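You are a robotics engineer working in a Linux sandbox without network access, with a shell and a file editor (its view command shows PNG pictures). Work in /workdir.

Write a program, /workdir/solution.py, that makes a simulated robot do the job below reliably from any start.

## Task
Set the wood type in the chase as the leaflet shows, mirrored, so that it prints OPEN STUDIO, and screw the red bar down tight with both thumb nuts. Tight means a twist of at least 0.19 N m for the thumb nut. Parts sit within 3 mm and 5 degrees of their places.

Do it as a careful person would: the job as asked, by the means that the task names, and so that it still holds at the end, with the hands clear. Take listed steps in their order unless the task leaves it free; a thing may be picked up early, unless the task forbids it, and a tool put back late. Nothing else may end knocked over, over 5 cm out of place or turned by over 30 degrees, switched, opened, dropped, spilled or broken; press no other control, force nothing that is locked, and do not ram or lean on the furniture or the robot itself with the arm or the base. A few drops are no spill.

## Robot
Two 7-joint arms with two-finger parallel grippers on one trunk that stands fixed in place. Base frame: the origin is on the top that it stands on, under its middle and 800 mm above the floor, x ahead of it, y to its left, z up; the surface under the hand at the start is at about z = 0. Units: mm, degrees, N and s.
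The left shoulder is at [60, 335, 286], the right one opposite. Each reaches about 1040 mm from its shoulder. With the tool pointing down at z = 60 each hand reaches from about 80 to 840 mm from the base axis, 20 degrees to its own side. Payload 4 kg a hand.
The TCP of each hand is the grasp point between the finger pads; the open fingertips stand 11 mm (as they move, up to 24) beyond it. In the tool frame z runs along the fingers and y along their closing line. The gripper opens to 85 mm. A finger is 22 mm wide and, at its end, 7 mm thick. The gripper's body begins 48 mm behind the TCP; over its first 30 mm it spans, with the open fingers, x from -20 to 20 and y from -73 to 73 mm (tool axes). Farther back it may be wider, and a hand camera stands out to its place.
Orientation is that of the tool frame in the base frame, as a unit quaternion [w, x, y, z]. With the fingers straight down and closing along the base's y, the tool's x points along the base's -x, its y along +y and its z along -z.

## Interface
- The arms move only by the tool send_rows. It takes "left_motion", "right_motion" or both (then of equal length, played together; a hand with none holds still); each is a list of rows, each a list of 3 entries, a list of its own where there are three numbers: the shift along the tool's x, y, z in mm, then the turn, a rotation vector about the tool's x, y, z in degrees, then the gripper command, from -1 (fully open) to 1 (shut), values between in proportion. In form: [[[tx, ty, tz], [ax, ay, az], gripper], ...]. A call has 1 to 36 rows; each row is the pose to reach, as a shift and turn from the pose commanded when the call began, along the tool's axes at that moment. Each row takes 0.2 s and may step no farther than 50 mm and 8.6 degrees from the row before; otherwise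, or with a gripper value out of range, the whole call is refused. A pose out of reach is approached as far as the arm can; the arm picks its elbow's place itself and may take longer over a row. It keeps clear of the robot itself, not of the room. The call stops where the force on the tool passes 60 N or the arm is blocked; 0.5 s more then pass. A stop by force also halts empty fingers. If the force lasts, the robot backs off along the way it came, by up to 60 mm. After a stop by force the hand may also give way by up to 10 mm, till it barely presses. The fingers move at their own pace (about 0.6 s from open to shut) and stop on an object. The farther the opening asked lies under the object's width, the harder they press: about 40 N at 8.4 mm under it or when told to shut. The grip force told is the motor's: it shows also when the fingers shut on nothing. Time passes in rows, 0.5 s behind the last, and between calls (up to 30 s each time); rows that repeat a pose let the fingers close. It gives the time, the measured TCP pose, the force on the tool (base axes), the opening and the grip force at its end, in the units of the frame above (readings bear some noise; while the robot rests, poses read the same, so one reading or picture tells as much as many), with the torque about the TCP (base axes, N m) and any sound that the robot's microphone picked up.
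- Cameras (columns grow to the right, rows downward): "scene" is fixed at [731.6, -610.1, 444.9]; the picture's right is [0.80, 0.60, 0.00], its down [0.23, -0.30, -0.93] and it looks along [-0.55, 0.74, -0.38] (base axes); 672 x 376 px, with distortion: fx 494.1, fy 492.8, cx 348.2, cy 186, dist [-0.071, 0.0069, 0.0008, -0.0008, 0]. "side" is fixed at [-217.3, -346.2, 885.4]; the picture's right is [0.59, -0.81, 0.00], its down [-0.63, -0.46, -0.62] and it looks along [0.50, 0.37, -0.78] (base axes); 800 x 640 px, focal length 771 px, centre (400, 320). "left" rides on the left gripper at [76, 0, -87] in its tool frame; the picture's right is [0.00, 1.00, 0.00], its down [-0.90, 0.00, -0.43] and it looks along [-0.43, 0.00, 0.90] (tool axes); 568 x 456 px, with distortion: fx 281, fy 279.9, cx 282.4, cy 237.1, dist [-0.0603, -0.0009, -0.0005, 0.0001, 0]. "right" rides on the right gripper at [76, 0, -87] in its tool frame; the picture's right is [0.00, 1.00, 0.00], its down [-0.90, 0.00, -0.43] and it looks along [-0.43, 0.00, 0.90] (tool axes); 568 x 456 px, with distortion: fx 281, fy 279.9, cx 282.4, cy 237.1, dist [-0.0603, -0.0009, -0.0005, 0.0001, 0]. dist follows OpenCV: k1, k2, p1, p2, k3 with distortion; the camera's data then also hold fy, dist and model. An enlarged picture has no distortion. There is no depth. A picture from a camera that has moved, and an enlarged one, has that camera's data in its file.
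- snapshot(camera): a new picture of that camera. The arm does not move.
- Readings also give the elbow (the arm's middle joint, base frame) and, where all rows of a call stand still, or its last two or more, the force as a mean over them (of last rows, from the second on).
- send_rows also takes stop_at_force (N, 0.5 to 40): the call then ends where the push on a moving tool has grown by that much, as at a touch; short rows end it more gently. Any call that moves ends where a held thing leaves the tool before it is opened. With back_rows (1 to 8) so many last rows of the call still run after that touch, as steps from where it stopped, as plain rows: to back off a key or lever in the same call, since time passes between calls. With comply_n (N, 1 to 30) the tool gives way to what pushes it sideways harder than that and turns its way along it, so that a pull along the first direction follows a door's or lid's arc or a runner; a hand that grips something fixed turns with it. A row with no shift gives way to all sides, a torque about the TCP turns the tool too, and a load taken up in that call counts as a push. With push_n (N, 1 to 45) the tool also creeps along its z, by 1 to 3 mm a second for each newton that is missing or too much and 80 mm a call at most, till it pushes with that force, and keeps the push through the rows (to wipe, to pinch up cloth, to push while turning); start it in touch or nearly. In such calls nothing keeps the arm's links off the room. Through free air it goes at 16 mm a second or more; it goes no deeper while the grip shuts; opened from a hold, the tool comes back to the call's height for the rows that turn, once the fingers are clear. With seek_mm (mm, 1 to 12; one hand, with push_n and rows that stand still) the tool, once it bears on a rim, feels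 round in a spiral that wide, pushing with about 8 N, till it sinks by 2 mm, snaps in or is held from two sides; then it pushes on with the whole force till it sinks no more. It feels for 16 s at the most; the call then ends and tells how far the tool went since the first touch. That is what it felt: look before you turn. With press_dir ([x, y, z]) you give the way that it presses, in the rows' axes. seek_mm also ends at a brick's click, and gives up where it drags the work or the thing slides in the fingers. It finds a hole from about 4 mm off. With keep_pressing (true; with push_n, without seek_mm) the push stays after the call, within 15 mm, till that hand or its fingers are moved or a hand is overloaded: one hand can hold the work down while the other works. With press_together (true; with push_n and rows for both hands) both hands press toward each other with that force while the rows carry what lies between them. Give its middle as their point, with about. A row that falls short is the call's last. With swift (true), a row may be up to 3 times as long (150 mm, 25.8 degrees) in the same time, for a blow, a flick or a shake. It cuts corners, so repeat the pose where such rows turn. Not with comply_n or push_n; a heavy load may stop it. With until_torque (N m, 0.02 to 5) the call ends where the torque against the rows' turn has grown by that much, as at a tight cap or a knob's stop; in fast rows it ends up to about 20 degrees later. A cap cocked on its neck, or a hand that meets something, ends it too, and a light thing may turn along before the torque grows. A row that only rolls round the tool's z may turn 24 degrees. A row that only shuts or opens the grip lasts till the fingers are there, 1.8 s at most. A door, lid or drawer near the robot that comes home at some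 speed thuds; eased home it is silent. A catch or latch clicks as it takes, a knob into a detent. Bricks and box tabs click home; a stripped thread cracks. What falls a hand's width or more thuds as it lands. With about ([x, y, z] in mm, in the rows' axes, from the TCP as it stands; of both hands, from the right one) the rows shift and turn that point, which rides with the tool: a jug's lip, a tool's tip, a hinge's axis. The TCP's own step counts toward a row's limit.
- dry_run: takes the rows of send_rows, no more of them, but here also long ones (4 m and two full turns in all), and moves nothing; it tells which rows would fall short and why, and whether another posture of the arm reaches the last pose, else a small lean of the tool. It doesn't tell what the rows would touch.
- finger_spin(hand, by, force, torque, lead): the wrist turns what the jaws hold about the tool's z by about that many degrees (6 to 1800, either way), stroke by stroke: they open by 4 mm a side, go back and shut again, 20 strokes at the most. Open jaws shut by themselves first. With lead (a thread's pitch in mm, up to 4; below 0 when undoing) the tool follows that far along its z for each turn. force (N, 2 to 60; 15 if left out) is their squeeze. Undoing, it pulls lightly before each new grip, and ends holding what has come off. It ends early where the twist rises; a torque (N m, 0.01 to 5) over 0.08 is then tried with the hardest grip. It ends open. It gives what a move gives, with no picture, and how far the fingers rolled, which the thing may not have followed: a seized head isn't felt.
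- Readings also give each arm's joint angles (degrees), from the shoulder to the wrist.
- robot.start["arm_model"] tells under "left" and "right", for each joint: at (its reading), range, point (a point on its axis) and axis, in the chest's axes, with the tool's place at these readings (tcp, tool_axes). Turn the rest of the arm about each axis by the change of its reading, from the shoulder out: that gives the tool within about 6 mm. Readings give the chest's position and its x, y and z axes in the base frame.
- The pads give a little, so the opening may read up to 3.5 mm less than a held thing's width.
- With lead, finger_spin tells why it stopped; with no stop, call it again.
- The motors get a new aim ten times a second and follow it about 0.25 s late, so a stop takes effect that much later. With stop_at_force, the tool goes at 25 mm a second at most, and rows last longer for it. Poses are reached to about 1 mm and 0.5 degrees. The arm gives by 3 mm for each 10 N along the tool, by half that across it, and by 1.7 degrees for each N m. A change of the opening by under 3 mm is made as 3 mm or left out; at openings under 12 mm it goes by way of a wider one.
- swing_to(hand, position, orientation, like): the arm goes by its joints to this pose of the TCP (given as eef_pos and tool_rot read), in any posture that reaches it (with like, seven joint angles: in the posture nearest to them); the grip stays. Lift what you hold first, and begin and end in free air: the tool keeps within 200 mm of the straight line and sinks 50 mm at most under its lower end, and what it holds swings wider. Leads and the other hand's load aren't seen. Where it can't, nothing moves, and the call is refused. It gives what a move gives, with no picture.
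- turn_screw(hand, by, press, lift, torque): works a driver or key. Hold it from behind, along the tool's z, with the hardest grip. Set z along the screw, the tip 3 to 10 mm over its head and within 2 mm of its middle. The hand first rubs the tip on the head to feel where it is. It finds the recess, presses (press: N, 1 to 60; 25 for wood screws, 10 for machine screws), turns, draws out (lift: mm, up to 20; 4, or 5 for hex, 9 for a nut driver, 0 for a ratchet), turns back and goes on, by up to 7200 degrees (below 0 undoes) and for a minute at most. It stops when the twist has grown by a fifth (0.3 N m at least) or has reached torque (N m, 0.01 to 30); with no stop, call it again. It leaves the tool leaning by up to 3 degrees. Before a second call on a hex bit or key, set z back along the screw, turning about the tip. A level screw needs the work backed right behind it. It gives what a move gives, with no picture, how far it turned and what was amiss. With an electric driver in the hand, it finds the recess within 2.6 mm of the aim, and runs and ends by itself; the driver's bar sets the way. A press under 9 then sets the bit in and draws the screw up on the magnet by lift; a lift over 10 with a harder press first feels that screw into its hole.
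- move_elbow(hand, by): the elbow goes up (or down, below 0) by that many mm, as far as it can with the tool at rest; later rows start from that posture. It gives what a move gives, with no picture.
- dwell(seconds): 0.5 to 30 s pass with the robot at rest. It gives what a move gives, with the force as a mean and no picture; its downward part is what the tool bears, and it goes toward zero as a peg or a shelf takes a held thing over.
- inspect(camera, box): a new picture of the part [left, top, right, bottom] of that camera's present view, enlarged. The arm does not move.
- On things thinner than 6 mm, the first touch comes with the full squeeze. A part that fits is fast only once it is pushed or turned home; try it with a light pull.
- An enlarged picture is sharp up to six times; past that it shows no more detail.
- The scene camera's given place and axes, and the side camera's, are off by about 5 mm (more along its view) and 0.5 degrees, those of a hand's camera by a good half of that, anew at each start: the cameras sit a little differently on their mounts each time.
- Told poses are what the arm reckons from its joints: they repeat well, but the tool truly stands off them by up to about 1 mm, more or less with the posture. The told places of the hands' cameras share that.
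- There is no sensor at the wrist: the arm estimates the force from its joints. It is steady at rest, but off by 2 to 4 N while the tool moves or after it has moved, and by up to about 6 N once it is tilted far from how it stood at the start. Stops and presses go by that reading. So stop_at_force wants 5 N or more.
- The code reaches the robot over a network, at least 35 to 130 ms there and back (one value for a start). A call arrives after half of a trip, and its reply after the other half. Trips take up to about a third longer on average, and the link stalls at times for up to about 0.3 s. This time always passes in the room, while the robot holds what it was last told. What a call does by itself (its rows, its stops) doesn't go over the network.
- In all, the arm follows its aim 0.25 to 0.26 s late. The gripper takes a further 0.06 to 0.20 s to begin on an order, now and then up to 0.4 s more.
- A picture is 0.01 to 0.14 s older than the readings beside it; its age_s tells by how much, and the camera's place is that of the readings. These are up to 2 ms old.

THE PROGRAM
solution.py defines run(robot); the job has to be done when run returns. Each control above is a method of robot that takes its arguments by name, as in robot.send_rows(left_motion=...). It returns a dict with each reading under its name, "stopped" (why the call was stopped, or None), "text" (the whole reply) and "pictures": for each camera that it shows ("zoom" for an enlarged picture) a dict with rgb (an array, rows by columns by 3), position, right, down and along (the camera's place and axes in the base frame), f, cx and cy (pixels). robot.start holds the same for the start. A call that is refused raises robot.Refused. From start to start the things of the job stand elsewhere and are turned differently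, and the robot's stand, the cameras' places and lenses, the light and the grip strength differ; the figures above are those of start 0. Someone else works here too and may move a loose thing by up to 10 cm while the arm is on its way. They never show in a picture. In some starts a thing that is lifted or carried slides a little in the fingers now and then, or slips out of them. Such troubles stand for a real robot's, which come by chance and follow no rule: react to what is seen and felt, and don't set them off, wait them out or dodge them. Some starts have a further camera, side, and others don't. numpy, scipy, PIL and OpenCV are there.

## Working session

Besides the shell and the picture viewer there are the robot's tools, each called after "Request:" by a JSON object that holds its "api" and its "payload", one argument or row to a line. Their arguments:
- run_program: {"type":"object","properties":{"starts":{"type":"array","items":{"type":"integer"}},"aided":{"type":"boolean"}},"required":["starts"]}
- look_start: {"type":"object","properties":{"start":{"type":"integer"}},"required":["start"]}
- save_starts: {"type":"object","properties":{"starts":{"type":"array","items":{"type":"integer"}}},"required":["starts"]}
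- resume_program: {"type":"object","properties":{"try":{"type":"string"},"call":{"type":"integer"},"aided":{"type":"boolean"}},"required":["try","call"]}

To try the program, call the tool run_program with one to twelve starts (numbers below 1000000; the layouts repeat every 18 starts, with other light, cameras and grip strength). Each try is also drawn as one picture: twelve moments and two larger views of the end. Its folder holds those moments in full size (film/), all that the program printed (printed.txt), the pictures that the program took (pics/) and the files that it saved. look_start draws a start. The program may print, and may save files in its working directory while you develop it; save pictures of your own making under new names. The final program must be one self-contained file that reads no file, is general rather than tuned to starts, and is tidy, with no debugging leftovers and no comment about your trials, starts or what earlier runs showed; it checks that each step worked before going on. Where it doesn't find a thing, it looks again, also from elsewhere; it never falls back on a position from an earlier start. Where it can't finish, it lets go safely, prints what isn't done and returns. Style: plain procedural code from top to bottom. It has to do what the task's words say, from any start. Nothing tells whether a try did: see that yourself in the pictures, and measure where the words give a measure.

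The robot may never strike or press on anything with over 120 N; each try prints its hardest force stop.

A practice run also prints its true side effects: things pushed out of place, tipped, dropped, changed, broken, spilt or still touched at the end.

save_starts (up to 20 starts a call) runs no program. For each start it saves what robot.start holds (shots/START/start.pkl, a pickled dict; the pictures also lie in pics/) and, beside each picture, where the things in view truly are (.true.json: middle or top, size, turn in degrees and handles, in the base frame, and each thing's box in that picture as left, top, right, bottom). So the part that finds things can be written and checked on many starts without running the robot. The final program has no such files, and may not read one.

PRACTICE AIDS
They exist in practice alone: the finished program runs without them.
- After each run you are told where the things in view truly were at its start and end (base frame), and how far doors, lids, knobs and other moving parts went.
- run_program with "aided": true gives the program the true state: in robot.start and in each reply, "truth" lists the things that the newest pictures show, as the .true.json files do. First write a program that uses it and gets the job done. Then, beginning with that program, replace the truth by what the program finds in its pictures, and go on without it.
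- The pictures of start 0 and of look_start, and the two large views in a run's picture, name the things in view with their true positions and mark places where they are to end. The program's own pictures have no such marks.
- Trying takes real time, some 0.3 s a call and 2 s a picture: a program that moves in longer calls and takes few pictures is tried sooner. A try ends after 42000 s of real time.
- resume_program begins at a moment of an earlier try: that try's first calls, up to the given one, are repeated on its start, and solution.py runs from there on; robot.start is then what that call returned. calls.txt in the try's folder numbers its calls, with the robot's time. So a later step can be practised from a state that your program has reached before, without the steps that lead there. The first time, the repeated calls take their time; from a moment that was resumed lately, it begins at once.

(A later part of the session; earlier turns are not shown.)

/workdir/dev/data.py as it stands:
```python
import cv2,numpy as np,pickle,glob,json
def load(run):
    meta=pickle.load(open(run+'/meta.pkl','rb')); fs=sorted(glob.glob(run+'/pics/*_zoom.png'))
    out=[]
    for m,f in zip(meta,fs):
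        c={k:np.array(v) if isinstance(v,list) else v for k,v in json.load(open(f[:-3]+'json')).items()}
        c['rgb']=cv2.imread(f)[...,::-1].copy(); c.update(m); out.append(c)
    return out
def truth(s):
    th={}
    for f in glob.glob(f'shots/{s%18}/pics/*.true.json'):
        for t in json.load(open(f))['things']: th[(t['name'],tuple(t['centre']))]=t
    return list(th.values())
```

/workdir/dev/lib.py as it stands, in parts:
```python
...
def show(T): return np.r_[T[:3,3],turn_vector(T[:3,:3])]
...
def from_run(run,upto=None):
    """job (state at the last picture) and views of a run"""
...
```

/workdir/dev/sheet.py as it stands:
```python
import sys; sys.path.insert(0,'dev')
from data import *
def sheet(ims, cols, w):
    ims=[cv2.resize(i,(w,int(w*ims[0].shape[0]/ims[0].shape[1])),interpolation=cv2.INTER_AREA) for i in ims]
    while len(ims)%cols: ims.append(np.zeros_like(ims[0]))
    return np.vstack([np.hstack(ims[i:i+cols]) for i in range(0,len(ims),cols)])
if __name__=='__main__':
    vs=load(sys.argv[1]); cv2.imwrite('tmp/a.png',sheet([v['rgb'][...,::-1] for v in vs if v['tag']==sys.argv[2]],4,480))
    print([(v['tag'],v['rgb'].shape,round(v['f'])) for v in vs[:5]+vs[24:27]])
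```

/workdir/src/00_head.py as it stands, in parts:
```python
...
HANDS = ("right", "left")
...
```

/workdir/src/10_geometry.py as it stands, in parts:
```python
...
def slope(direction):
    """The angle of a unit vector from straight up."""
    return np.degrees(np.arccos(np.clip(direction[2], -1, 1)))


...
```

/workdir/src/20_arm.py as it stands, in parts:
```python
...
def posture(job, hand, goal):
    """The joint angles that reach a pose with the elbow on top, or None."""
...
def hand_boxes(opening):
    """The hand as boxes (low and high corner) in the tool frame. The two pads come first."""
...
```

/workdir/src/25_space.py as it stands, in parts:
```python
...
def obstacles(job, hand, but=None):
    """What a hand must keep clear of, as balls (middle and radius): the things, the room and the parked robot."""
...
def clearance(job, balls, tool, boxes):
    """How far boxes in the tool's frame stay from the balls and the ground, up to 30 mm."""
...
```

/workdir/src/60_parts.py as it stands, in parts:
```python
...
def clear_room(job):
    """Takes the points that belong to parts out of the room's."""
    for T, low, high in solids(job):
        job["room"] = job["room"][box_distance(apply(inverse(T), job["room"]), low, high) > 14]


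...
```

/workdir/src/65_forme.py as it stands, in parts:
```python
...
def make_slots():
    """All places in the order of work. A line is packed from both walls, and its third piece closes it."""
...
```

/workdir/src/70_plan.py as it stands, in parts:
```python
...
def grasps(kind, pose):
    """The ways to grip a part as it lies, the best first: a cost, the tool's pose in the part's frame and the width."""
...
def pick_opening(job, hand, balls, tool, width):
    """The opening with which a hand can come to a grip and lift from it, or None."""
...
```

```bash
cd /workdir && cat src/50_survey.py src/55_room.py src/60_parts.py
```

```text
# ---------------------------------------------------------------- looking

def photograph(job, hand, box):
    """A view of a part of the hand camera's picture."""
    picture = job["robot"].inspect(camera=hand, box=[int(side) for side in box])["pictures"]["zoom"]
    view = make_view(picture, hand, tool_pose(job, hand), finger_gap(job, hand))
    for arm in HANDS:
        shoulder = chain(job, arm, joint_angles(job, arm))[1][1]
        view["solids"].append((frame(p=shoulder), -np.r_[42, 42, shoulder[2]], np.full(3, 42)))
    return view


def close_up(job, hand, point, radius):
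    """A view of a ball round a point."""
    lens = job["robot"].start["pictures"][hand]
    local = apply(inverse(tool_pose(job, hand) @ job["lenses"][hand] @ job["mounts"][hand]), point)
    slant = local[:2] / local[2]
    middle = lens["f"] * slant * (1 - 0.06 * min(slant @ slant, 1.5)) + (lens["cx"], lens["cy"])
    half = np.clip(radius * lens["f"] * norm(local) / local[2] ** 2, 45, 228) * np.array([284 / 228, 1])
    middle = np.clip(middle, half, np.array([568, 456]) - half)
    return photograph(job, hand, [*middle - half, *middle + half])


def station_views(job, hand):
    """The whole picture and three sharper parts of it."""
    return [photograph(job, hand, (0, 0, 568, 456))] + [photograph(job, hand, (u, 45, u + 258, 252)) for u in (20, 155, 290)]


def survey(job, offset=(0, 0), place=(0, 0), reach=np.inf):
    """Views of the work place, from a zigzag of stations for each hand: those abreast of a place, within a reach."""
    views = []
    for hand in HANDS[::-1]:
        for x, y in np.array([(380, 476), (450, 356), (330, 236), (400, 116), (250, -4), (380, -124)]) + offset:
            if abs(y * SIDE[hand] - place[1]) < reach:
                use(job, hand)
                views += station_views(job, hand) if go(job, hand, side_pose(hand, x, y), OPEN) else []
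    return views


def work_cells():
    return np.array(list(product(range(24, 540, 64), range(-560, 600, 64), [BOARD / 2])))


def find_chase(job, groups):
    """The chase's pose, from the group of views that shows it best; or None."""
    found = []
    for views in groups:
        guesses = spots(job, views, "chase", FACES[0], work_cells() * (1, 1, 2))[:4] if job["chase"] is None else [job["chase"]]
        found += [fit for guess in guesses for fit in identify(job, views, [("chase", FACES[0])], guess)]
    score, _, pose = max(found, key=lambda entry: entry[0], default=(0, None, None))
    return frame(turn(Z, heading(pose)), (*pose[:2, 3], FLOOR)) if score > 0.65 else None


def find_landmarks(job, views):
    """Some letters that stand level and are well seen. Each hand's views are read alone, as the mounts aren't known yet."""
    landmarks = []
    for hand in HANDS:
        own = [view for view in views if view["hand"] == hand]
        for guess in spots(job, own, "U", FACES[0], work_cells())[:8]:
            seeing = views_of(job, own, guess[:3, 3], 25, 2)
            for score, kind, pose in identify(job, seeing, list(product(WIDTHS, FACES[:1])), guess)[:1]:
                under = ground(job, pose[:3, 3] + grid(25, 25))
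                new = all(apart(pose, other)[0] > 25 for _, other in landmarks)
                if score > 0.68 and kind != "I" and np.ptp(under) == 0 and new:
                    landmarks.append((kind, lying(job, kind, FACES[0], pose[:2, 3], [heading(pose)], under[:1])[0]))
    return landmarks


def circle_round(job, hand, landmarks):
    """Close views of a landmark, with the tool turned and leaning in different ways."""
    use(job, hand)
    balls, views = obstacles(job, hand), []
    for _, pose in sorted(landmarks, key=lambda entry: norm(entry[1][:2, 3] - (340, 80 * SIDE[hand]))):
        stands = [frame(turn(Z, yaw * SIDE[hand]) @ turn(X, lean) @ DOWN, pose[:3, 3]) @ shift(z=-110)
                  for yaw, lean in ((0, 0), (90, 20), (90, -20), (180, 0), (270, 0))]
        for T in stands:
            if posture(job, hand, T) is not None and clearance(job, balls, T, hand_boxes(OPEN)) > 20 and go(job, hand, T):
                views.append(close_up(job, hand, pose[:3, 3], 70))
        if len(views) >= 4:
            break
    return views


def calibrate(job, views, landmarks):
    """Fits the errors of both cameras' mounts to where the views show the landmarks. Tells whether they agree."""
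    sights = []
    for number, (kind, pose) in enumerate(landmarks):
        marks = job["marks"][kind]
        for view in views_of(job, views, pose[:3, 3], 28, 30):
            poses = [frame(p=depth * view["told"][:3, 2]) @ pose @ frame(turn(Z, yaw)) for depth in (-7, 0, 7) for yaw in (-2, 0, 2)]
            seen = best_of(job, [view], marks[:300], poses, grid(14, 1), 0.8)[1]
            seen = refine(job, [view], marks, seen, stiffness=(0.05, 0.05, 0.2, 100, 100, 0.05), reaches=(1.2, 1, 0.8))
            if match(job, [view], marks, seen) > 0.7:
                sights.append((number, view, apply(inverse(view["told"]) @ seen, 10 * Z)))
    places = np.array([apply(pose, 10 * Z) for _, pose in landmarks])
    doubt = np.r_[(4, 4, 8, 0.4, 0.4, 0.4) * 2, (20, 20, 1) * len(places)]

    def misses(x):
        mounts, points = dict(zip(HANDS, map(twist, x[:12].reshape(2, 6)))), places + x[12:].reshape(-1, 3)
        rays = [np.cross(apply(inverse(view["told"] @ mounts[view["hand"]]), points[number]), seen / norm(seen))
                / (0.12 + 0.2 * seen[2] / view["f"]) for number, view, seen in sights]
        return np.r_[np.ravel(rays), x / doubt]

    fit = least_squares(misses, np.zeros(len(doubt)), loss="soft_l1", x_scale=doubt)
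    job["mounts"] = dict(zip(HANDS, map(twist, fit.x[:12].reshape(2, 6))))
    note("calibrate", len(sights), fit.x[:12], np.median(np.abs(fit.fun)))
    return len(sights) >= 16 and np.median(np.abs(fit.fun)) < 1.5


def standing_points(job, views):
    """Points on whatever stands up from the table, by stereo between the views."""
    heights = 430 - 1 / np.linspace(1 / 430, 1 / 130, 110)
    greys, lenses, votes = [], [], []
    for view in views:
        grey = view["tone"][:380, :, 1]
        grey = grey - cv2.blur(grey, (7, 7))
        greys.append(grey / np.sqrt(cv2.blur(grey * grey, (7, 7)) + 0.03 ** 2))
        K = np.array([[view["f"], 0, view["middle"][0]], [0, view["f"], view["middle"][1]], Z])
        lenses.append(K @ inverse(camera(job, view))[:3])
    for i, view in enumerate(views):
        others = np.argsort([norm(other["told"][:3, 3] - view["told"][:3, 3]) for other in views])[1:5]
        best, flat, height = np.zeros((3, *greys[i].shape), np.float32)
        for z in heights:
            planes = [P @ np.array([X, Y, z * Z, Z]) for P in lenses]
            first, second = np.zeros((2, *greys[i].shape), np.float32)
            for k in others:
                seen = cv2.warpPerspective(greys[k], planes[i] @ np.linalg.inv(planes[k]), greys[i].shape[::-1])
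                score = cv2.blur(seen * greys[i], (7, 7))
                first, second = np.maximum(first, score), np.maximum(second, np.minimum(first, score))
            score = (first + second) / 2
            height[score > best] = z
            best = np.maximum(best, score)
            flat = best if z < FLOOR else flat
        rows, columns = np.nonzero((best > 0.6) & (best > flat + 0.15))
        rays = np.c_[np.c_[columns, rows] - view["middle"], np.full(len(rows), view["f"])] @ camera(job, view)[:3, :3].T
        eye = camera(job, view)[:3, 3]
        points = eye + rays * ((height[rows, columns] - eye[2]) / rays[:, 2])[:, None]
        votes.append(np.unique(np.round(points / 5), axis=0) * 5)
    points = np.vstack(votes)
    support = sum(KDTree(vote).query(points)[0] < 7.5 for vote in votes if len(vote))
    points = np.unique(points[support >= 2], axis=0)
    off_board = box_distance(apply(inverse(job["chase"]), points)[:, :2], *BOARD_BOX[:, :2]) > np.where(points[:, 2] > 45, 25, 5)
    crowd = KDTree(points).query_ball_point(points, 20, return_length=True)
    return points[off_board & (crowd >= np.where(points[:, 2] > 100, 30, 15))]


# ---------------------------------------------------------------- keeping track of the parts

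def sides(kind):
    """The ways in which a kind of part can lie, as options for identify."""
    return [(kind, FACES[k]) for k in {"spacer": (0, 1, 3), "strip": (0, 3), "bar": (0,), "nut": (0, 3)}.get(kind, range(6))]


def outline(kind, pose):
    half = np.array(SIZES[kind]) / 2
    return apply(pose, np.c_[np.tile(circle(0, 0, half[0]), (2, 1)), np.repeat([-half[2], half[2]], 16)]
                 if kind == "nut" else box_surface(-half, half, 4))


def screens(job, but):
    """The solids that may hide a part, shrunk so that they don't hide what touches them."""
    return [(T, low + 0.6, high - 0.6) for T, low, high in solids(job, but)]


def taken(job, points, margin, but=None):
    """Whether any of the points lies within a margin of the chase or a known part."""
    return any(box_distance(apply(inverse(T), points), low, high).min() < margin for T, low, high in solids(job, but))


def over_chase(job, pose, margin=0):
    return (np.abs(apply(inverse(job["chase"]), pose[:3, 3])[:2]) < np.array(SIZES["chase"][:2]) / 2 + margin).all()


def plausible(job, kind, pose, but=None):
    """Whether a part can rest like this: on the ground or on another thing, and inside of nothing."""
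    points = outline(kind, pose)
    height = (points[:, 2] - ground(job, points)).min()
    return height > -4 and (height < 4 or taken(job, points, 2, but)) and not taken(job, apply(pose, np.zeros((1, 3))), 3, but)


def levelled(job, views, part, pose):
    """The pose fitted again as standing flat on the ground, if it all but does. A part without a face gets its z up."""
    kind = part["kind"]
    if kind not in WIDTHS and pose[2, 2] < 0:
        pose = pose @ frame(turn(Y, 180))
    level = lying(job, kind, FACES[0], pose[:2, 3], [heading(pose)], ground(job, pose[None, :3, 3]))[0]
    distance, angle = apart(level, pose)
    if distance > 1.5 or angle > 3.5:
        return pose
    return refine(job, views, job["marks"][kind], level, screens(job, part), LEVEL, (1.2, 0.8, 0.6))


def known_parts(job):
    return [part for part in job["parts"] if part["pose"] is not None]


def lost_kinds(job):
    return sorted({part["kind"] for part in job["parts"] if part["pose"] is None})


def find_parts(job, views, cells):
    """Looks in the cells for the parts whose places aren't known: first for those that lie face up, then for all."""
    for least in (0.7, 0.6):
        letters = [(kind, FACES[0]) for kind in lost_kinds(job) if kind in WIDTHS and kind != "I"]
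        searches = [(option, [option], 5) for kind in lost_kinds(job) for option in sides(kind)]
        if least > 0.6:
            searches = [((kind, FACES[0]), [(kind, FACES[0])], 8 + 14 * (kind in ("spacer", "strip")))
                        for kind in lost_kinds(job) if kind not in dict(letters)]
            searches += [(("U", FACES[0]), letters, len(letters) + 6)] * bool(letters)
        found = []
        for (kind, face), options, count in searches:
            tried = []
            for guess in spots(job, views, kind, face, cells):
                if len(tried) < count and not taken(job, guess[None, :3, 3], 2) and all(apart(guess, T)[0] > 14 for T in tried):
                    tried.append(guess)
                    found += identify(job, views, options, guess, screens(job, None), leaning=True)
        for score, kind, pose in sorted(found, key=lambda entry: -entry[0]):
            waiting = [part for part in job["parts"] if part["kind"] == kind and part["pose"] is None]
            refuted = any(kind == name and apart(pose, other)[0] < 15 for name, other in job["false"])
            if score > least and waiting and not refuted and plausible(job, kind, pose):
                waiting[0].update(pose=levelled(job, views_of(job, views, pose[:3, 3], 25, 5), waiting[0], pose), sure=False)
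                note("   found", kind, score, pose[:3, 3], round(slope(pose[:3, 2])))


def look_down(job, point, radius):
    """Two close views of a ball round a point, from stands 100 mm apart. There are none if neither hand gets there."""
    hands = sorted(HANDS, key=lambda hand: -SIDE[hand] * (point[1] - 0.15 * sum(tool_pose(job, arm)[1, 3] for arm in HANDS)))
    balls = {hand: obstacles(job, hand) for hand in hands}
    for lean, hand, yaw in product(sorted(grid(40, 20), key=norm), hands, (0, 45, -45, 90, -90, 135, -135, 180)):
        now = tool_pose(job, hand)
        over = frame(turn(lean, 1) @ turn(Z, heading(now @ frame(DOWN)) + yaw) @ DOWN, point)
        stands = sorted((over @ shift(-55, y, -95) for y in (-50, 50)), key=lambda T: apart(T, now)[0])
        if all(posture(job, hand, T) is not None and clearance(job, balls[hand], T, hand_boxes(OPEN)) > 20 for T in stands):
            use(job, hand)
            views = [close_up(job, hand, point, radius) for T in stands if go(job, hand, T, OPEN)]
            if len(views) == 2:
                return views
    return []


def follow_chase(job, views):
    """Fits the chase anew, since the arms' readings stray a little with the posture. What lies in it goes along."""
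    marks, before = job["marks"]["chase"], job["chase"]
    pose = refine(job, views, marks, before, screens(job, None), (1, 1, 3, 100, 100, 2), (1.8, 1.2, 0.8, 0.6))
    job["chase"] = frame(turn(Z, heading(pose)), (*pose[:2, 3], FLOOR))
    for part in known_parts(job):
        if over_chase(job, part["pose"]):
            part["pose"] = job["chase"] @ inverse(before) @ part["pose"]


def in_sight(job, views, part):
    """The views that show a good share of a part."""
    marks = job["marks"][part["kind"]]
    return [view for view in views_of(job, views, part["pose"][:3, 3], 22, 4)
            if len(shown_marks(job, view, marks, part["pose"], screens(job, part))) > 0.2 * len(marks)]


def recheck(job, views, parts):
    """Fits anew each of the parts that two of the views show, and notes whether it is still there."""
    for part in parts:
        seeing = in_sight(job, views, part)
        if len(seeing) >= 2:
            marks, others = job["marks"][part["kind"]], screens(job, part)
            pose = levelled(job, seeing, part, refine(job, seeing, marks, part["pose"], others, (0.3,) * 6, (2, 1.5, 1, 0.7)))
            score = match(job, seeing, marks, pose, others)
            part["sure"] = score > 0.68 and plausible(job, part["kind"], pose, part)
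            if not part["sure"] or max(apart(pose, part["pose"])) > 2: note("   recheck", part["kind"], score, part["sure"], show(inverse(part["pose"]) @ pose))
            if part["sure"]:
                part["pose"] = pose


def view_radius(kind):
    return 70 if SIZES[kind][0] < 100 else 110


def recognise(job, views, part):
    """Tells whether the views show this very part about where it is thought to be, and notes its pose.

    If they show another letter there, the two were mixed up, and change places in the list.
    """
    kind, marks, others = part["kind"], job["marks"][part["kind"]], screens(job, part)
    loose = [other for other in job["parts"] if other["pose"] is None or not over_chase(job, other["pose"])]
    rivals = {other["kind"]: other for other in loose if kind in WIDTHS and other["kind"] in WIDTHS and other["kind"] != kind}
    fits = identify(job, views, sides(kind) + list(product(rivals, FACES[:1])), part["pose"], others, leaning=True)
    fits.append((match(job, views, marks, part["pose"], others), kind, part["pose"]))
    score, seen, pose = max(fits, key=lambda fit: fit[0] * plausible(job, *fit[1:], part))
    note("   recognise", kind, "as", seen, score, fits[-1][0], show(inverse(part["pose"]) @ pose), round(slope(pose[:3, 2])))
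    if score < 0.68 or not plausible(job, seen, pose, part):
        job["false"].append((kind, part["pose"]))
        part.update(pose=None, sure=False)
    elif seen != kind:
        part.update(pose=rivals[seen]["pose"], sure=False)
        rivals[seen].update(pose=pose, sure=False)
    else:
        part.update(pose=levelled(job, views, part, pose), sure=True)
    return part["sure"]


def examine(job, part):
    """Goes and looks closely at a part. Tells whether it is there."""
    in_chase = over_chase(job, part["pose"])
    views = look_down(job, part["pose"][:3, 3], view_radius(part["kind"]) + 20 * in_chase)
    part["sure"] = False
    if in_chase and views:
        follow_chase(job, views)
    recheck(job, views, known_parts(job))
    return bool(views) and (in_chase and part["sure"] or recognise(job, views, part))


def clear_room(job):
    """Takes the points that belong to parts out of the room's."""
    for T, low, high in solids(job):
        job["room"] = job["room"][box_distance(apply(inverse(T), job["room"]), low, high) > 14]


def search(job, place, reach, offset):
    """Surveys the work place within a reach of a place again, for the lost parts and those that have moved."""
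    views = survey(job, offset, place, reach + 110)
    loose = [part for part in known_parts(job) if not over_chase(job, part["pose"]) and len(in_sight(job, views, part)) >= 2]
    recheck(job, views, loose)
    for part in loose:
        part["pose"] = part["pose"] if part["sure"] else None
    cells = np.array([cell for cell in work_cells() if norm(cell[:2] - place[:2]) < reach + 40])
    raised = [cell + (0, 0, z) for cell in cells if over_chase(job, frame(p=cell), 50) for z in (12, 27)]
    find_parts(job, views, [*cells, *raised])
    clear_room(job)
```

```bash
cd /workdir && cat src/65_forme.py src/70_plan.py dev/t_plan.py dev/lib.py dev/debug.py dev/t_cal.py dev/par.sh dev/sub.py dev/t_inv.py
```

```text
# ---------------------------------------------------------------- the forme

def make_slot(kind, x, y, side=0, bottom=0):
    """A part's place in the chase's frame, and the side toward which it is packed."""
    return {"kind": kind, "pose": frame(turn(Z, -90), (x, y, bottom + SIZES[kind][2] / 2)), "side": side,
            "done": False, "tight": False, "steps": 0, "pushes": 0}


def make_slots():
    """All places in the order of work. A line is packed from both walls, and its third piece closes it."""
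    lines = []
    for x, kinds in zip((HEAD - 21, HEAD - 76), LINES):
        widths = np.array([SIZES[kind][0] for kind in kinds])
        middles, slack = np.cumsum(widths) - widths / 2 - widths.sum() / 2, INNER - widths.sum() / 2
        lines.append([make_slot(kinds[k], x, middles[k] + side * slack, side)
                      for k, side in ((0, -1), (1, -1), (5, 1), (4, 1), (3, 1), (2, 0))])
    nuts = [make_slot("nut", x, y, bottom=SIZES["bar"][2]) for x, y, _ in STUDS]
    return [*lines[0], make_slot("strip", HEAD - 48.5, 0), *lines[1], make_slot("bar", STUDS[0, 0] + 11, 0), *nuts]


def spins(kind):
    """The turns about its own z that leave a part looking the same."""
    step = 30 if kind == "nut" else 180 if kind in ("spacer", "strip", *"OSNI") else 360
    return [frame(turn(Z, angle)) for angle in range(0, 360, step)]


def misfit(job, part, slot):
    """How a part lies off a slot: its shift in the chase's frame, and its angle."""
    pose = inverse(job["chase"]) @ part["pose"]
    angle = slope(pose[:3, 2]) if slot["kind"] == "nut" else min(apart(slot["pose"] @ S, pose)[1] for S in spins(slot["kind"]))
    return pose[:3, 3] - slot["pose"][:3, 3], angle


def sits(job, part, slot):
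    if part["kind"] != slot["kind"] or part["pose"] is None:
        return False
    offset, angle = misfit(job, part, slot)
    return norm(offset[:2]) < 2.6 and abs(offset[2]) < 1.6 and angle < 4


def finished(job, slot):
    return slot["done"] and any(part["sure"] and sits(job, part, slot) for part in job["parts"])


def part_for(job, slot):
    """The nearest part of a slot's kind that isn't set in another slot. One whose place isn't known comes last."""
    others = [other for other in job["slots"] if other is not slot]
    free = [part for part in job["parts"] if part["kind"] == slot["kind"] and not any(sits(job, part, other) for other in others)]
    return min(free, key=lambda part: 250 if part["pose"] is None else min(norm(misfit(job, part, slot)[0]) / 3, 249))


def on_stud(job, part):
    """Whether a part is a nut that sits on one of the studs."""
    local = apply(inverse(job["chase"]), part["pose"][:3, 3])
    near = norm(STUDS[:, :2] - local[:2], axis=1).min() < 2.5 and local[2] < STUDS[0, 2] + 8
    return part["kind"] == "nut" and near and slope(part["pose"][:3, 2]) < 8


# ---------------------------------------------------------------- planning

def grasps(kind, pose):
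    """The ways to grip a part as it lies, the best first: a cost, the tool's pose in the part's frame and the width."""
    low, high = part_boxes(kind)[0]
    down, ways = -pose[2, :3], []
    for yaw in range(0, 360, 30 if kind == "nut" else 90):
        closing = turn(Z, yaw) @ Y
        across = np.cross(closing, Z)
        inward = max((Z, -Z, across, -across), key=lambda axis: axis @ down + 0.3 * abs(axis[2]))
        width, height = (min(np.abs(axis) @ (high - low), max(high - low)) for axis in (closing, inward))
        if width > 60 or abs(closing @ down) > 0.7:
            continue
        deep = {"bar": 3.5, "nut": height / 2 + 2.5}.get(kind, height / 2)
        depths = sorted({deep, (deep + 3.5) / 2, 3.5}, reverse=True)
        for tilt, depth, aside in product((0, 12, -12, 24, -24, 35, -35, 45, -45, 55, -55), depths, (0, 3.5, -3.5, 7, -7)):
            approach = turn(closing, tilt) @ inward
            tip = (low + high) / 2 + (depth - height / 2) * inward + aside * np.cross(closing, inward)
            if approach @ down > 0.5:
                grasp = frame(np.c_[np.cross(closing, approach), closing, approach], tip) @ shift(z=-finger_tip(width))
                ways.append((abs(tilt) / 10 + 3 * (deep - depth) / deep + abs(aside) / 5, grasp, width))
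    return sorted(ways, key=lambda way: way[0])


def pick_opening(job, hand, balls, tool, width):
    """The opening with which a hand can come to a grip and lift from it, or None."""
    if posture(job, hand, tool) is None or posture(job, hand, tool @ shift(z=-HOVER)) is None:
        return None
    for opening, margin in ((width + 16, 2.5), (width + 8, 1.2)):
        stages = [(tool @ shift(z=-back), opening) for back in (0, 15, 35, HOVER)] + [(shift(z=up) @ tool, width) for up in (0, 20, LIFT)]
        if all(clearance(job, balls, T, hand_boxes(gap)) > margin for T, gap in stages):
            return opening
    return None


def slot_goals(job, part, slot):
    """The ways of a part into its slot: its pose when lowered, its pose when let go, the shift that presses it home,
    and how far it may drop from there. There are none if it doesn't fit between its neighbours.
    """
    kind, pose, toward = slot["kind"], slot["pose"], np.array([1, slot["side"], 0])
    landing, release, press, drop = pose, pose, 0 * Z, 0.7
    if kind == "strip":
        landing, release = shift(-30) @ pose @ frame(turn(Z, 18)), shift(-20) @ pose
    elif kind == "bar":
        drop = STUDS[0, 2] - 2
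    elif kind == "nut":
        landing = release = shift(z=STUDS[0, 2] - SIZES["bar"][2] - 3) @ pose
    else:
        half, back = np.array(SIZES[kind])[[1, 0]] / 2, np.zeros(3)
        points = np.vstack([apply(inverse(job["chase"]) @ T, box_surface(low, high, 4)) for T, low, high in solids(job, part)])
        points = points[:, :2] - pose[:2, 3]
        for k in (0, 1):
            lane = points[np.abs(points[:, 1 - k]) < half[1 - k] - 4, k]
            low, high = lane[lane < 0].max(initial=-99) + half[k], lane[lane >= 0].min(initial=99) - half[k]
            spare = min((high - low) / 2, 1.6)
            if spare < 0.3:
                return []
            back[k] = np.clip(-1.6 * toward[k], low + spare, high - spare)
        landing, press, drop = frame(p=back) @ pose, toward * (0.4, 0.9, 0), 10.5
        release = pose if slot["side"] else shift(y=back[1]) @ pose
    return [(job["chase"] @ landing @ S, job["chase"] @ release @ S, job["chase"][:3, :3] @ press, drop) for S in spins(kind)]


def open_goals(job, part, near, faces):
    """Goals, as for a slot, that lay a part with one of these sides up on open, level ground that both hands reach."""
    balls = obstacles(job, HANDS[0], part)
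    things = KDTree(balls[(balls[:, 2] > BOARD + 1) & (balls[:, 3] < 10), :2])
    places = [place for place in grid(360, 20) + (350, 0, 0)
              if 230 < place[0] < 480 and all(290 < norm(place[:2] - (60, y)) < 680 for y in (-335, 335))]
    goals, used = [], []
    for place in sorted(places, key=lambda place: norm(place - near) + norm(place - job["chase"][:3, 3])):
        if len(used) < 4 and all(norm(place - other) > 70 for other in used) and not over_chase(job, frame(p=place)):
            count = len(goals)
            for face in faces:
                for pose in lying(job, part["kind"], face, place, range(0, 360, 45), ground(job, place[None])):
                    points = outline(part["kind"], pose)
                    under = ground(job, points + 0.15 * (points - pose[:3, 3]))
                    if np.ptp(under) == 0 and things.query(points[:, :2])[0].min() > 27:
                        goals.append((pose, pose, 0 * Z, 0.7))
            used += [place] * (len(goals) > count)
    return goals


def quarter_turns(kind, R):
    """How many quarter turns a part is from standing upright."""
    return round(slope(R[:3, 2] if kind in WIDTHS else np.abs(R[:3, 2])) / 90)


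def goal_groups(job, part, slot, pose):
    """The goals for a part that lay like this, best first: its slot, then open ground with it ever less upright."""
    kind = part["kind"]
    if slot is not None:
        yield True, slot_goals(job, part, slot)
    for turns in range(quarter_turns(kind, pose) + 1):
        yield False, open_goals(job, part, pose[:3, 3], [face for face in FACES if quarter_turns(kind, face) == turns])


def lowering(job, hand, balls, held, goal, final, margin):
    """The tool's poses that lower what it holds to a goal and press it home, as low as the fingers allow; or None."""
    landing, release, press, most = goal
    tools = [T @ inverse(held["pose"]) for T in (landing, release)]
    steepest = 56 if not final else 4 if held["kind"] in ("nut", "bar") else 16
    if (slope(-tools[0][:3, 2]) > steepest or final and held["kind"] == "nut" and norm(held["pose"][:2, 3]) > 1.5
            or any(posture(job, hand, shift(z=up) @ tools[0]) is None for up in (0, HOVER))):
        return None
    lowest = None
    for drop in (most + HOVER, most + 20, *np.arange(most, 0.6, -0.7)):
        if any(clearance(job, balls, shift(z=drop) @ T, hand_boxes(held["width"] + more)) < margin for T in tools for more in (0, 6)):
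            break
        lowest = drop
    if lowest is None or lowest > most:
        return None
    return shift(z=lowest) @ tools[0], frame(p=press + lowest * Z) @ tools[1]


def plan(job, part, slot):
    """How to move a part toward its slot, or with no slot out of the way: the hand, grasp, width and opening; or None."""
    kind, pose = part["kind"], part["pose"]
    balls = {hand: obstacles(job, hand, part) for hand in HANDS}
    ways = [(cost, hand, grasp, width) for cost, grasp, width in grasps(kind, pose) for hand in HANDS
            if all(hand != other or apart(pose @ grasp, T)[0] > 9 or apart(pose @ grasp, T)[1] > 8 for other, T in job["failed"])]
    openings = {}
    for final, goals in goal_groups(job, part, slot, pose):
        found = []
        for number, (cost, hand, grasp, width) in enumerate(ways):
            if found and cost > found[0][0] + 0.01:
                break
            held = {"kind": kind, "pose": inverse(grasp), "width": width}
            tool = pose @ grasp
            if number not in openings:
                openings[number] = pick_opening(job, hand, balls[hand], tool, width)
            for goal in sorted(goals, key=lambda goal: apart(goal[0], pose)[1]) if openings[number] else []:
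                tools = lowering(job, hand, balls[hand], held, goal, final, 1.5)
                if tools is not None:
                    angles = [joint_angles(job, hand), posture(job, hand, tool), posture(job, hand, tools[0])]
                    travel = np.abs(np.diff(angles, axis=0)).max(1).sum() + 150 * (tool_pose(job, hand)[2, 3] > 280)
                    found.append((cost, travel, (hand, grasp, width, openings[number])))
                    break
        if found:
            note("   plan", kind, "final" if final else "staged", found[0][0], len(found))
            return min(found, key=lambda entry: entry[1])[2]
    return None
exec(open('/workdir/dev/lib.py').read())
R=sorted(glob.glob('runs/01[4-7]_start*/room.pkl'))
R={int(r.split('start')[1].split('/')[0])%18:r[:-9] for r in R}
LOG=[]
def note(*a): LOG.append(a)
for n in map(int,sys.argv[1:]):
    if n not in R: continue
    job,views,s=from_run(R[n]); job['parts']=pickle.load(open(f'tmp/inv{n}.pkl','rb')); job['room']=pickle.load(open(R[n]+'/room.pkl','rb')); clear_room(job)
    job['slots']=make_slots(); job['failed']=[]; out=[]; t0=time.time()
    close=[v for v in views[56:] if v['tag']=='close']; T=true_parts(s)
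    for slot in job['slots']:
        part=part_for(job,slot); LOG.clear(); k=part['kind']; vs=[v for v in close if norm(apply(v['tool'],(55,0,95))-part['pose'][:3,3])<62 and norm(apply(v['tool'],(55,0,95))[:2]-part['pose'][:2,3])>40][:]
        vs=[v for v in vs if norm(pixels(v,apply(inverse(camera(job,v)),part['pose'][:3,3]))-(284,226))<70][-2:]
        txt=k[:3]
        if len(vs)==2:
            recheck(job,vs,[part]); ok=recognise(job,vs,part); sc=[l for l in LOG if 'recognise' in l[0]][0]
            if not ok: out.append(txt+' NOT %s %.2f'%(sc[3],sc[4])); 
            if part['pose'] is None: continue
            e=min(norm(c-part['pose'][:3,3]) for kk,c,y in T if kk==k); txt+=' %.2f'%sc[4]+(' e%.1f'%e if e>2 else '')
        t=time.time(); w=plan(job,part,slot)
        if w is None: txt+=' NOPLAN'
        else:
            l=[l for l in LOG if 'plan' in l[0]][-1]
            if l[2]!='final' or l[3]>0: txt+=' %s %s c%.1f'%(w[0][0],l[2],l[3])
        if time.time()-t>3: txt+=' %ds'%(time.time()-t)
        out.append(txt); part['pose']=job['chase']@slot['pose']; part['sure']=True
    print(s,'%ds'%(time.time()-t0),'|'.join(out))
import glob,sys,time,pickle,json
sys.path.insert(0,'/workdir/dev')
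for _f in sorted(glob.glob('/workdir/src/*.py')): exec(compile(open(_f).read(),_f,'exec'))
np.set_printoptions(precision=2,suppress=True,linewidth=200)
from data import load,truth
from sheet import sheet
RUNS={int(r.split('start')[1]):r for r in glob.glob('/workdir/runs/01[012]_start*')}
def kind_of(name):
    if name.startswith('letter'): return name.split()[1].upper()
    return name.split()[-1]
_MARKS={k:make_marks(k) for k in SIZES}
def offline(s):
    job=dict(marks=_MARKS,mounts={h:np.eye(4) for h in HANDS})
    views=[]
    for p in load(RUNS[s]):
        v=make_view(p,p['hand'],p['tool'],p['opening']); v['rgb']=p['rgb']; v['tag']=p['tag']; v['q']=p['q']; v['tool']=p['tool']; views.append(v)
    return job,views
def true_chase(s):
    c=[t for t in truth(s) if 'strip' in t['name']][0]['centre']; return shift(c[0]-63-68.5,c[1],12)
def true_pose(t): return frame(turn(Z,t['yaw']),t['centre'])
def overlay(job,v,things,k=1,solids=[]):
    im=cv2.resize(v['rgb'][...,::-1],None,fx=k,fy=k,interpolation=cv2.INTER_CUBIC)
    for kind,pose in things:
        m=shown_marks(job,v,job['marks'][kind],pose,solids); m=m[m[:,15]==0]
        for p in pixels(v,apply(inverse(camera(job,v))@pose,m[:,:3])): cv2.circle(im,tuple((((p+.5)*k-.5)*16).astype(int)),12,(0,255,0),-1,cv2.LINE_AA,4)
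    return im
def crop(job,v,im,P,half,size=300):
    k=im.shape[1]/v['rgb'].shape[1]; c=apply(inverse(camera(job,v)),P); u=(pixels(v,c)+.5)*k; r=half*v['f']/c[2]*k
    return cv2.warpAffine(im,np.array([[2*r/size,0,u[0]-r],[0,2*r/size,u[1]-r]]),(size,size),flags=cv2.INTER_LINEAR|cv2.WARP_INVERSE_MAP)
CELLS=grid(600,64)+(280,20,0); CELLS=CELLS[abs(CELLS[:,0]-280)<270]
VERBOSE=[False]
def note(*a):
    if VERBOSE[0]: print(*[round(float(x),2) if isinstance(x,(float,np.floating)) else x for x in a],flush=True)
def show(T): return np.r_[T[:3,3],turn_vector(T[:3,:3])]
KINDS=[*LINES[0],*LINES[1],'strip','bar','nut','nut']
def from_run(run,upto=None):
    """job (state at the last picture) and views of a run"""
    data=load(run); last=data[-1 if upto is None else upto]; s=int(run.split('start')[1])
    start=pickle.load(open('/workdir/shots/%d/start.pkl'%(s%18),'rb'))
    class R: pass
    R.start=start
    job=dict(marks=_MARKS,mounts=last['mounts'],chase=last['chase'],parts=[dict(kind=k,pose=None,sure=False) for k in KINDS],false=[],held=None,robot=R,reading=start,room=np.zeros((0,3)))
    views=[]
    for p in data:
        v=make_view(p,p['hand'],p['tool'],p['opening']); v.update({k:p[k] for k in ('rgb','tag','q','tool','parts','held','chase')}); views.append(v)
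        for y in (-335,335): v['solids'].append((frame(p=(60,y,286)),-np.r_[42,42,286],np.full(3,42)))
    return job,views,s
def true_parts(s):
    out=[]
    for t in truth(s):
        k=kind_of(t['name']) if 'centre' in t else None
        if k in KINDS: out.append((k,np.array(t['centre']),t['yaw']))
    return out


# ---- dev only
import pickle as _pickle
np.set_printoptions(precision=2, suppress=True, linewidth=250, legacy="1.25")
_META, _JOB = [], {}
def note(*a): print("[%.0f #%d]" % (_JOB["job"]["reading"]["time"], len(_META)) if _JOB else "", *[round(float(x), 2) if isinstance(x, (float, np.floating)) else x for x in a], flush=True)
def show(T): return np.r_[T[:3, 3], turn_vector(T[:3, :3])]
_photograph = photograph
def photograph(job, hand, box):
    _JOB["job"] = job
    v = _photograph(job, hand, box)
    _META.append(dict(hand=hand, tool=tool_pose(job, hand), opening=finger_gap(job, hand), tag="wide" if box[2] - box[0] > 567 else "tile" if box[1] == 45 and box[3] == 252 else "close", q={h: joint_angles(job, h) for h in HANDS},
                      parts=[dict(p) for p in job["parts"]], chase=job["chase"], mounts=dict(job["mounts"]), held=job["held"] and dict(job["held"])))
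    _pickle.dump(_META, open("meta.pkl", "wb"))
    return v
_send = send
def send(job, hand, poses, opening=None, **options):
    _JOB["job"] = job
    ok = _send(job, hand, poses, opening, **options)
    r = job["reading"]; extra = [l[:160] for l in r["text"].splitlines() if not l.startswith(("left_", "right_", "time", "chest", "right joints", "left joints", "stopped"))]
    if not ok or extra: note("  send", hand, (r["stopped"] or "")[:140], extra, "F", r[hand + "_force"], "off %.1f %.1f" % apart(tool_pose(job, hand), poses[-1]))
    return ok
_route = route
def route(job, hand, goal):
    r = _route(job, hand, goal)
    if r is None: note("  no route", hand, show(tool_pose(job, hand)), show(goal), joint_angles(job, hand))
    return r
def run(robot):
    job = {"robot": robot, "reading": robot.start, "marks": {kind: make_marks(kind) for kind in SIZES}, "chase": None, "parts": [], "held": None,
           "room": np.zeros((0, 3)), "mounts": {hand: np.eye(4) for hand in HANDS}, "opening": {hand: OPEN for hand in HANDS}}
    job["lenses"] = {h: inverse(tool_pose(job, h)) @ make_view(robot.start["pictures"][h], h, np.eye(4), 85)["told"] for h in HANDS}
    for h in HANDS: straight(job, h, shift(z=350 - tool_pose(job, h)[2, 3]) @ tool_pose(job, h), 45)
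    for h in sorted(HANDS, key=lambda h: -SIDE[h] * tool_pose(job, h)[1, 3]): park(job, h)
    views = survey(job, (0, 0))
    job["chase"] = find_chase(job, [[v for v in views if v["hand"] == h] for h in HANDS])
    job["room"] = standing_points(job, views[::4])
    L = find_landmarks(job, views)
    for h in HANDS: views += circle_round(job, h, L)
    ok = calibrate(job, views, L)
    job["chase"] = find_chase(job, [views]); note(ok, len(L), "chase", show(job["chase"]))
    _pickle.dump(job["room"], open("room.pkl", "wb"))
    for k, c in sorted(min(TRUTH, key=lambda t: LAYOUT(t, job, L)), key=lambda e: e[1][1]):
        n = len(_META); v = look_down(job, np.array(c, float), 110 if k in ("bar", "strip") else 70)
        if len(_META) - n != 2: note("look", k, c, len(_META) - n)
def LAYOUT(t, job, L): return sum(min(norm(p[:3, 3] - c) for _, c in t) for _, p in L)
#!/bin/bash
# usage: par.sh script  (all 18 layouts on two cores)
export OMP_NUM_THREADS=1 OPENBLAS_NUM_THREADS=1 OPENCV_FOR_THREADS_NUM=1
python3 $1 $(seq 0 8) > /tmp/o1 2>&1 & python3 $1 $(seq 9 17) > /tmp/o2 2>&1; wait; cat /tmp/o1 /tmp/o2
def sub(f,a,b):
    s=open(f).read(); assert a in s,(f,a); open(f,'w').write(s.replace(a,b))
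def cut(f,a,b,new):
    s=open(f).read(); i=s.index(a); j=s.index(b,i) if b else len(s); open(f,'w').write(s[:i]+new+s[j:])
exec(open('/workdir/dev/lib.py').read())
R=sorted(glob.glob('runs/01[4-7]_start*/room.pkl'))+['runs/014_start7/room.pkl']
R={int(r.split('start')[1].split('/')[0])%18:r[:-9] for r in R}
LOG=[]
def note(*a): LOG.append(a)
for n in map(int,sys.argv[1:]):
    if n not in R: continue
    job,views,s=from_run(R[n]); LOG.clear()
    t=time.time(); find_parts(job,[v for v in views if v['tag']!='close'],work_cells()); T=true_parts(s); out=[]
    for (_,k,sc,p,sl) in LOG:
        kk,c,y=min(T,key=lambda x:norm(x[1]-p)+5*(x[0]!=k)); e=norm(c-p)
        out.append('%s %.2f'%(k[:3],sc)+(' <%d'%sl if sl>4 else '')+(' !!%s %.0f'%(kk,e) if e>3 or kk!=k else ''))
    print(s,'%ds'%(time.time()-t),'|'.join(out),'LOST' if lost_kinds(job) else '',*lost_kinds(job))
    pickle.dump(job['parts'],open(f'tmp/inv{n}.pkl','wb'))
```

```bash
cd /workdir && ls tmp/ | head -50 && sed -i "s#pickle.load(open(R\[n\]+'/room.pkl','rb'))#pickle.load(open(f'tmp/room{n}.pkl','rb'))#" dev/t_plan.py && time ./dev/par.sh dev/t_plan.py
```

```text
a.png
b.png
cal.pkl
cal0.pkl
cal1.pkl
cal10.pkl
cal11.pkl
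cal12.pkl
cal13.pkl
cal14.pkl
cal15.pkl
cal16.pkl
cal17.pkl
cal2.pkl
cal3.pkl
cal4.pkl
cal5.pkl
cal6.pkl
cal7.pkl
cal8.pkl
cal9.pkl
col.npy
inv0.pkl
inv1.pkl
inv10.pkl
inv11.pkl
inv12.pkl
inv13.pkl
inv3.pkl
inv5.pkl
inv6.pkl
inv7.pkl
inv8.pkl
inv9.pkl
m.png
m2.png
parts0.pkl
parts10.pkl
parts3.pkl
parts4.pkl
parts7.pkl
parts8.pkl
room0.npy
room0.pkl
room1.pkl
room10.npy
room10.pkl
room11.pkl
room12.npy
room12.pkl
18 42s spa 0.87|O 0.87 r staged c3.5 4s|spa 0.87 l final c1.2|N 0.90|E 0.90|P 0.89|str 0.91|S 0.90|T 0.90|O 0.89 l staged c2.4 3s|I 0.86 NOPLAN|D 0.88|U 0.90|bar 0.93|nut 0.83 e2.7|nut 0.76 l staged c0.7 18s
19 26s spa 0.90|O 0.91 r final c1.2|spa 0.90 e2.0 l final c1.2|N 0.89|E 0.89|P 0.90|str 0.91|S 0.87|T 0.75|O 0.89 r final c1.2|I 0.88 r final c1.4|D 0.92 l final c1.2|U 0.92|bar 0.93|nut 0.80 e2.0|nut 0.81 l staged c0.7 11s
21 29s spa 0.90|O 0.92 r final c1.2|spa 0.85|N 0.89|E 0.90 l staged c3.5 4s|P 0.90|str 0.87|S 0.89|T 0.87|O 0.89 r final c1.2|I 0.88 r final c1.4|D 0.87|U 0.88|bar 0.93|nut 0.80 e2.3|nut 0.80 r staged c1.2 9s
23 24s spa 0.87|O 0.89|spa 0.88 l staged c2.4 5s|N 0.88|E 0.89|P 0.86|str 0.92|S 0.87|T 0.85|O 0.89|I 0.88 r final c1.4 4s|D 0.88 l final c3.1|U 0.87|bar 0.93|nut 0.81 e2.1 l final c0.9|nut 0.82 e3.5
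24 19s spa 0.91 e2.2|O 0.91|spa 0.89|N 0.89|E 0.84|P 0.87|str 0.91|S 0.87|T 0.76 e2.4|O 0.91|I 0.88 l final c1.4 4s|D 0.89|U 0.89|bar|nut 0.80 e3.4|nut 0.76 e2.1
26 34s spa 0.87|O 0.91|spa 0.89|N 0.88|E 0.89|P 0.89|str 0.95|S 0.89|T 0.88 l staged c3.5 5s|O 0.89 r final c1.2|I 0.86 l final c1.4 4s|D 0.81 l final c0.7|U 0.89 r final c1.9|bar 0.92|nut 0.83 r staged c1.2 11s|nut 0.80
27 33s spa 0.89|O 0.90|spa 0.88 l final c1.9|N 0.90|E 0.90|P 0.90|str 0.92|S 0.89|T 0.92|O 0.92|I 0.88 l final c1.4 4s|D 0.87|U 0.90|bar 0.93|nut 0.81 l final c0.9|nut 0.82 l staged c2.1 14s
28 36s spa 0.87|O 0.90|spa 0.87 l final c1.2|N 0.84|E 0.86|P 0.87|str 0.88|S 0.85|T 0.89|O 0.90|I 0.87 l final c1.4 4s|D 0.83|U 0.87|bar 0.89|nut 0.76 r staged c6.0 11s|nut 0.81 e3.1 l staged c1.2 8s
29 16s spa 0.90|O 0.90|spa 0.87|N 0.86|E 0.85|P 0.90|str 0.87|S 0.90 e2.5|T 0.87|O 0.88 r final c1.2|I 0.87 r final c1.4 3s|D 0.83 l final c3.1|U 0.89|bar 0.90 e2.1|nut 0.78|nut 0.75
30 17s spa 0.91|O 0.92|spa 0.86|N 0.90|E 0.88|P 0.91|str 0.84|S 0.86|T 0.88|O 0.89 l final c1.2|I 0.87 r final c1.4 3s|D 0.88 l final c1.2|U 0.90|bar 0.93|nut 0.85|nut 0.73
31 18s spa 0.91|O 0.89|spa 0.87|N 0.88|E 0.91|P 0.88 e2.2 r final c0.7|str 0.92|S 0.88|T 0.89|O 0.89 r final c1.2|I 0.88 l final c1.4 3s|D 0.83|U 0.89|bar 0.89|nut 0.80|nut 0.84 e2.1
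real	3m2.834s
user	5m8.027s
sys	0m1.021s
```

```bash
cd /workdir && cat > /tmp/d.py <<'E'
exec(open('/workdir/dev/lib.py').read())
job,views,s=from_run(glob.glob('runs/01[4-7]_start18')[0]); job['parts']=pickle.load(open('tmp/inv0.pkl','rb')); job['room']=pickle.load(open('tmp/room0.pkl','rb')); clear_room(job)
job['slots']=make_slots(); job['failed']=[]
for p in job['parts']: print(p['kind'],show(p['pose']),round(slope(p['pose'][:3,2])))
print(show(job['chase']))
part=[p for p in job['parts'] if p['kind']=='I'][0]
for hand in HANDS:
    balls=obstacles(job,hand,part); n=0
    for cost,g,w in grasps('I',part['pose']):
        tool=part['pose']@g
        if n<12: print(hand,round(cost,1),w,round(slope(-tool[:3,2])),posture(job,hand,tool) is not None,round(clearance(job,balls,tool,hand_boxes(w+8)),1),pick_opening(job,hand,balls,tool,w))
        n+=1
    print(n,sum(pick_opening(job,hand,balls,part['pose']@g,w) is not None for c,g,w in grasps('I',part['pose'])))
E
python3 /tmp/d.py
```

```text
spacer [ 172.03 -252.65    8.     -0.      0.     -4.46] 0
O [216.76 395.43  20.5    0.     0.    80.45] 0
P [283.4  -61.87  20.5   -0.    -0.   101.12] 0
E [223.59 260.3   20.5    0.     0.   -63.5 ] 0
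N [ 377.31 -145.99   20.5    -0.     -0.    -73.31] 0
spacer [343.83 -52.7   17.    -0.    -0.   -47.33] 0
S [  72.87 -160.57   11.5    -0.      0.   -122.77] 0
T [280.7  309.2   20.5    0.     0.   -90.12] 0
U [ 399.72  -75.91   20.5    -0.      0.   -163.85] 0
D [ 169.06 -129.85   20.5     0.      0.    -12.27] 0
I [441.81 297.16   7.27 111.14 -28.53 111.14] 90
O [139.74 305.38  16.22   0.   -22.16  -4.44] 22
strip [384.53  99.26  17.     0.    -0.   -90.12] 0
bar [366.96 310.95  13.5   -0.    -0.   -90.07] 0
nut [ 318.67 -190.5    16.05   -3.39    5.04  101.34] 5
nut [290.24 254.86  18.56   9.89  -8.79 150.54] 10
[253.81  99.45  12.     0.     0.     0.01]
right 0.0 42.0 0 False -4.2 None
right 0.0 42.0 0 False -4.2 None
right 0.7 42.0 0 False -4.2 None
right 0.7 42.0 0 False -4.2 None
right 0.7 42.0 0 False -5.3 None
right 0.7 42.0 0 False -0.7 None
right 0.7 42.0 0 False -0.7 None
right 0.7 42.0 0 False -5.3 None
right 1.2 42.0 12 False 1.1 None
right 1.2 42.0 12 False -15.3 None
right 1.2 42.0 12 False -8.3 None
right 1.2 42.0 12 False 1.1 None
330 0
left 0.0 42.0 0 True -4.2 None
left 0.0 42.0 0 False -4.2 None
left 0.7 42.0 0 True -4.2 None
left 0.7 42.0 0 False -4.2 None
left 0.7 42.0 0 True -5.3 None
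left 0.7 42.0 0 True -0.7 None
left 0.7 42.0 0 False -0.7 None
left 0.7 42.0 0 False -5.3 None
left 1.2 42.0 12 True 1.1 None
left 1.2 42.0 12 True -15.3 None
left 1.2 42.0 12 False -8.3 None
left 1.2 42.0 12 True 1.1 None
330 1
```

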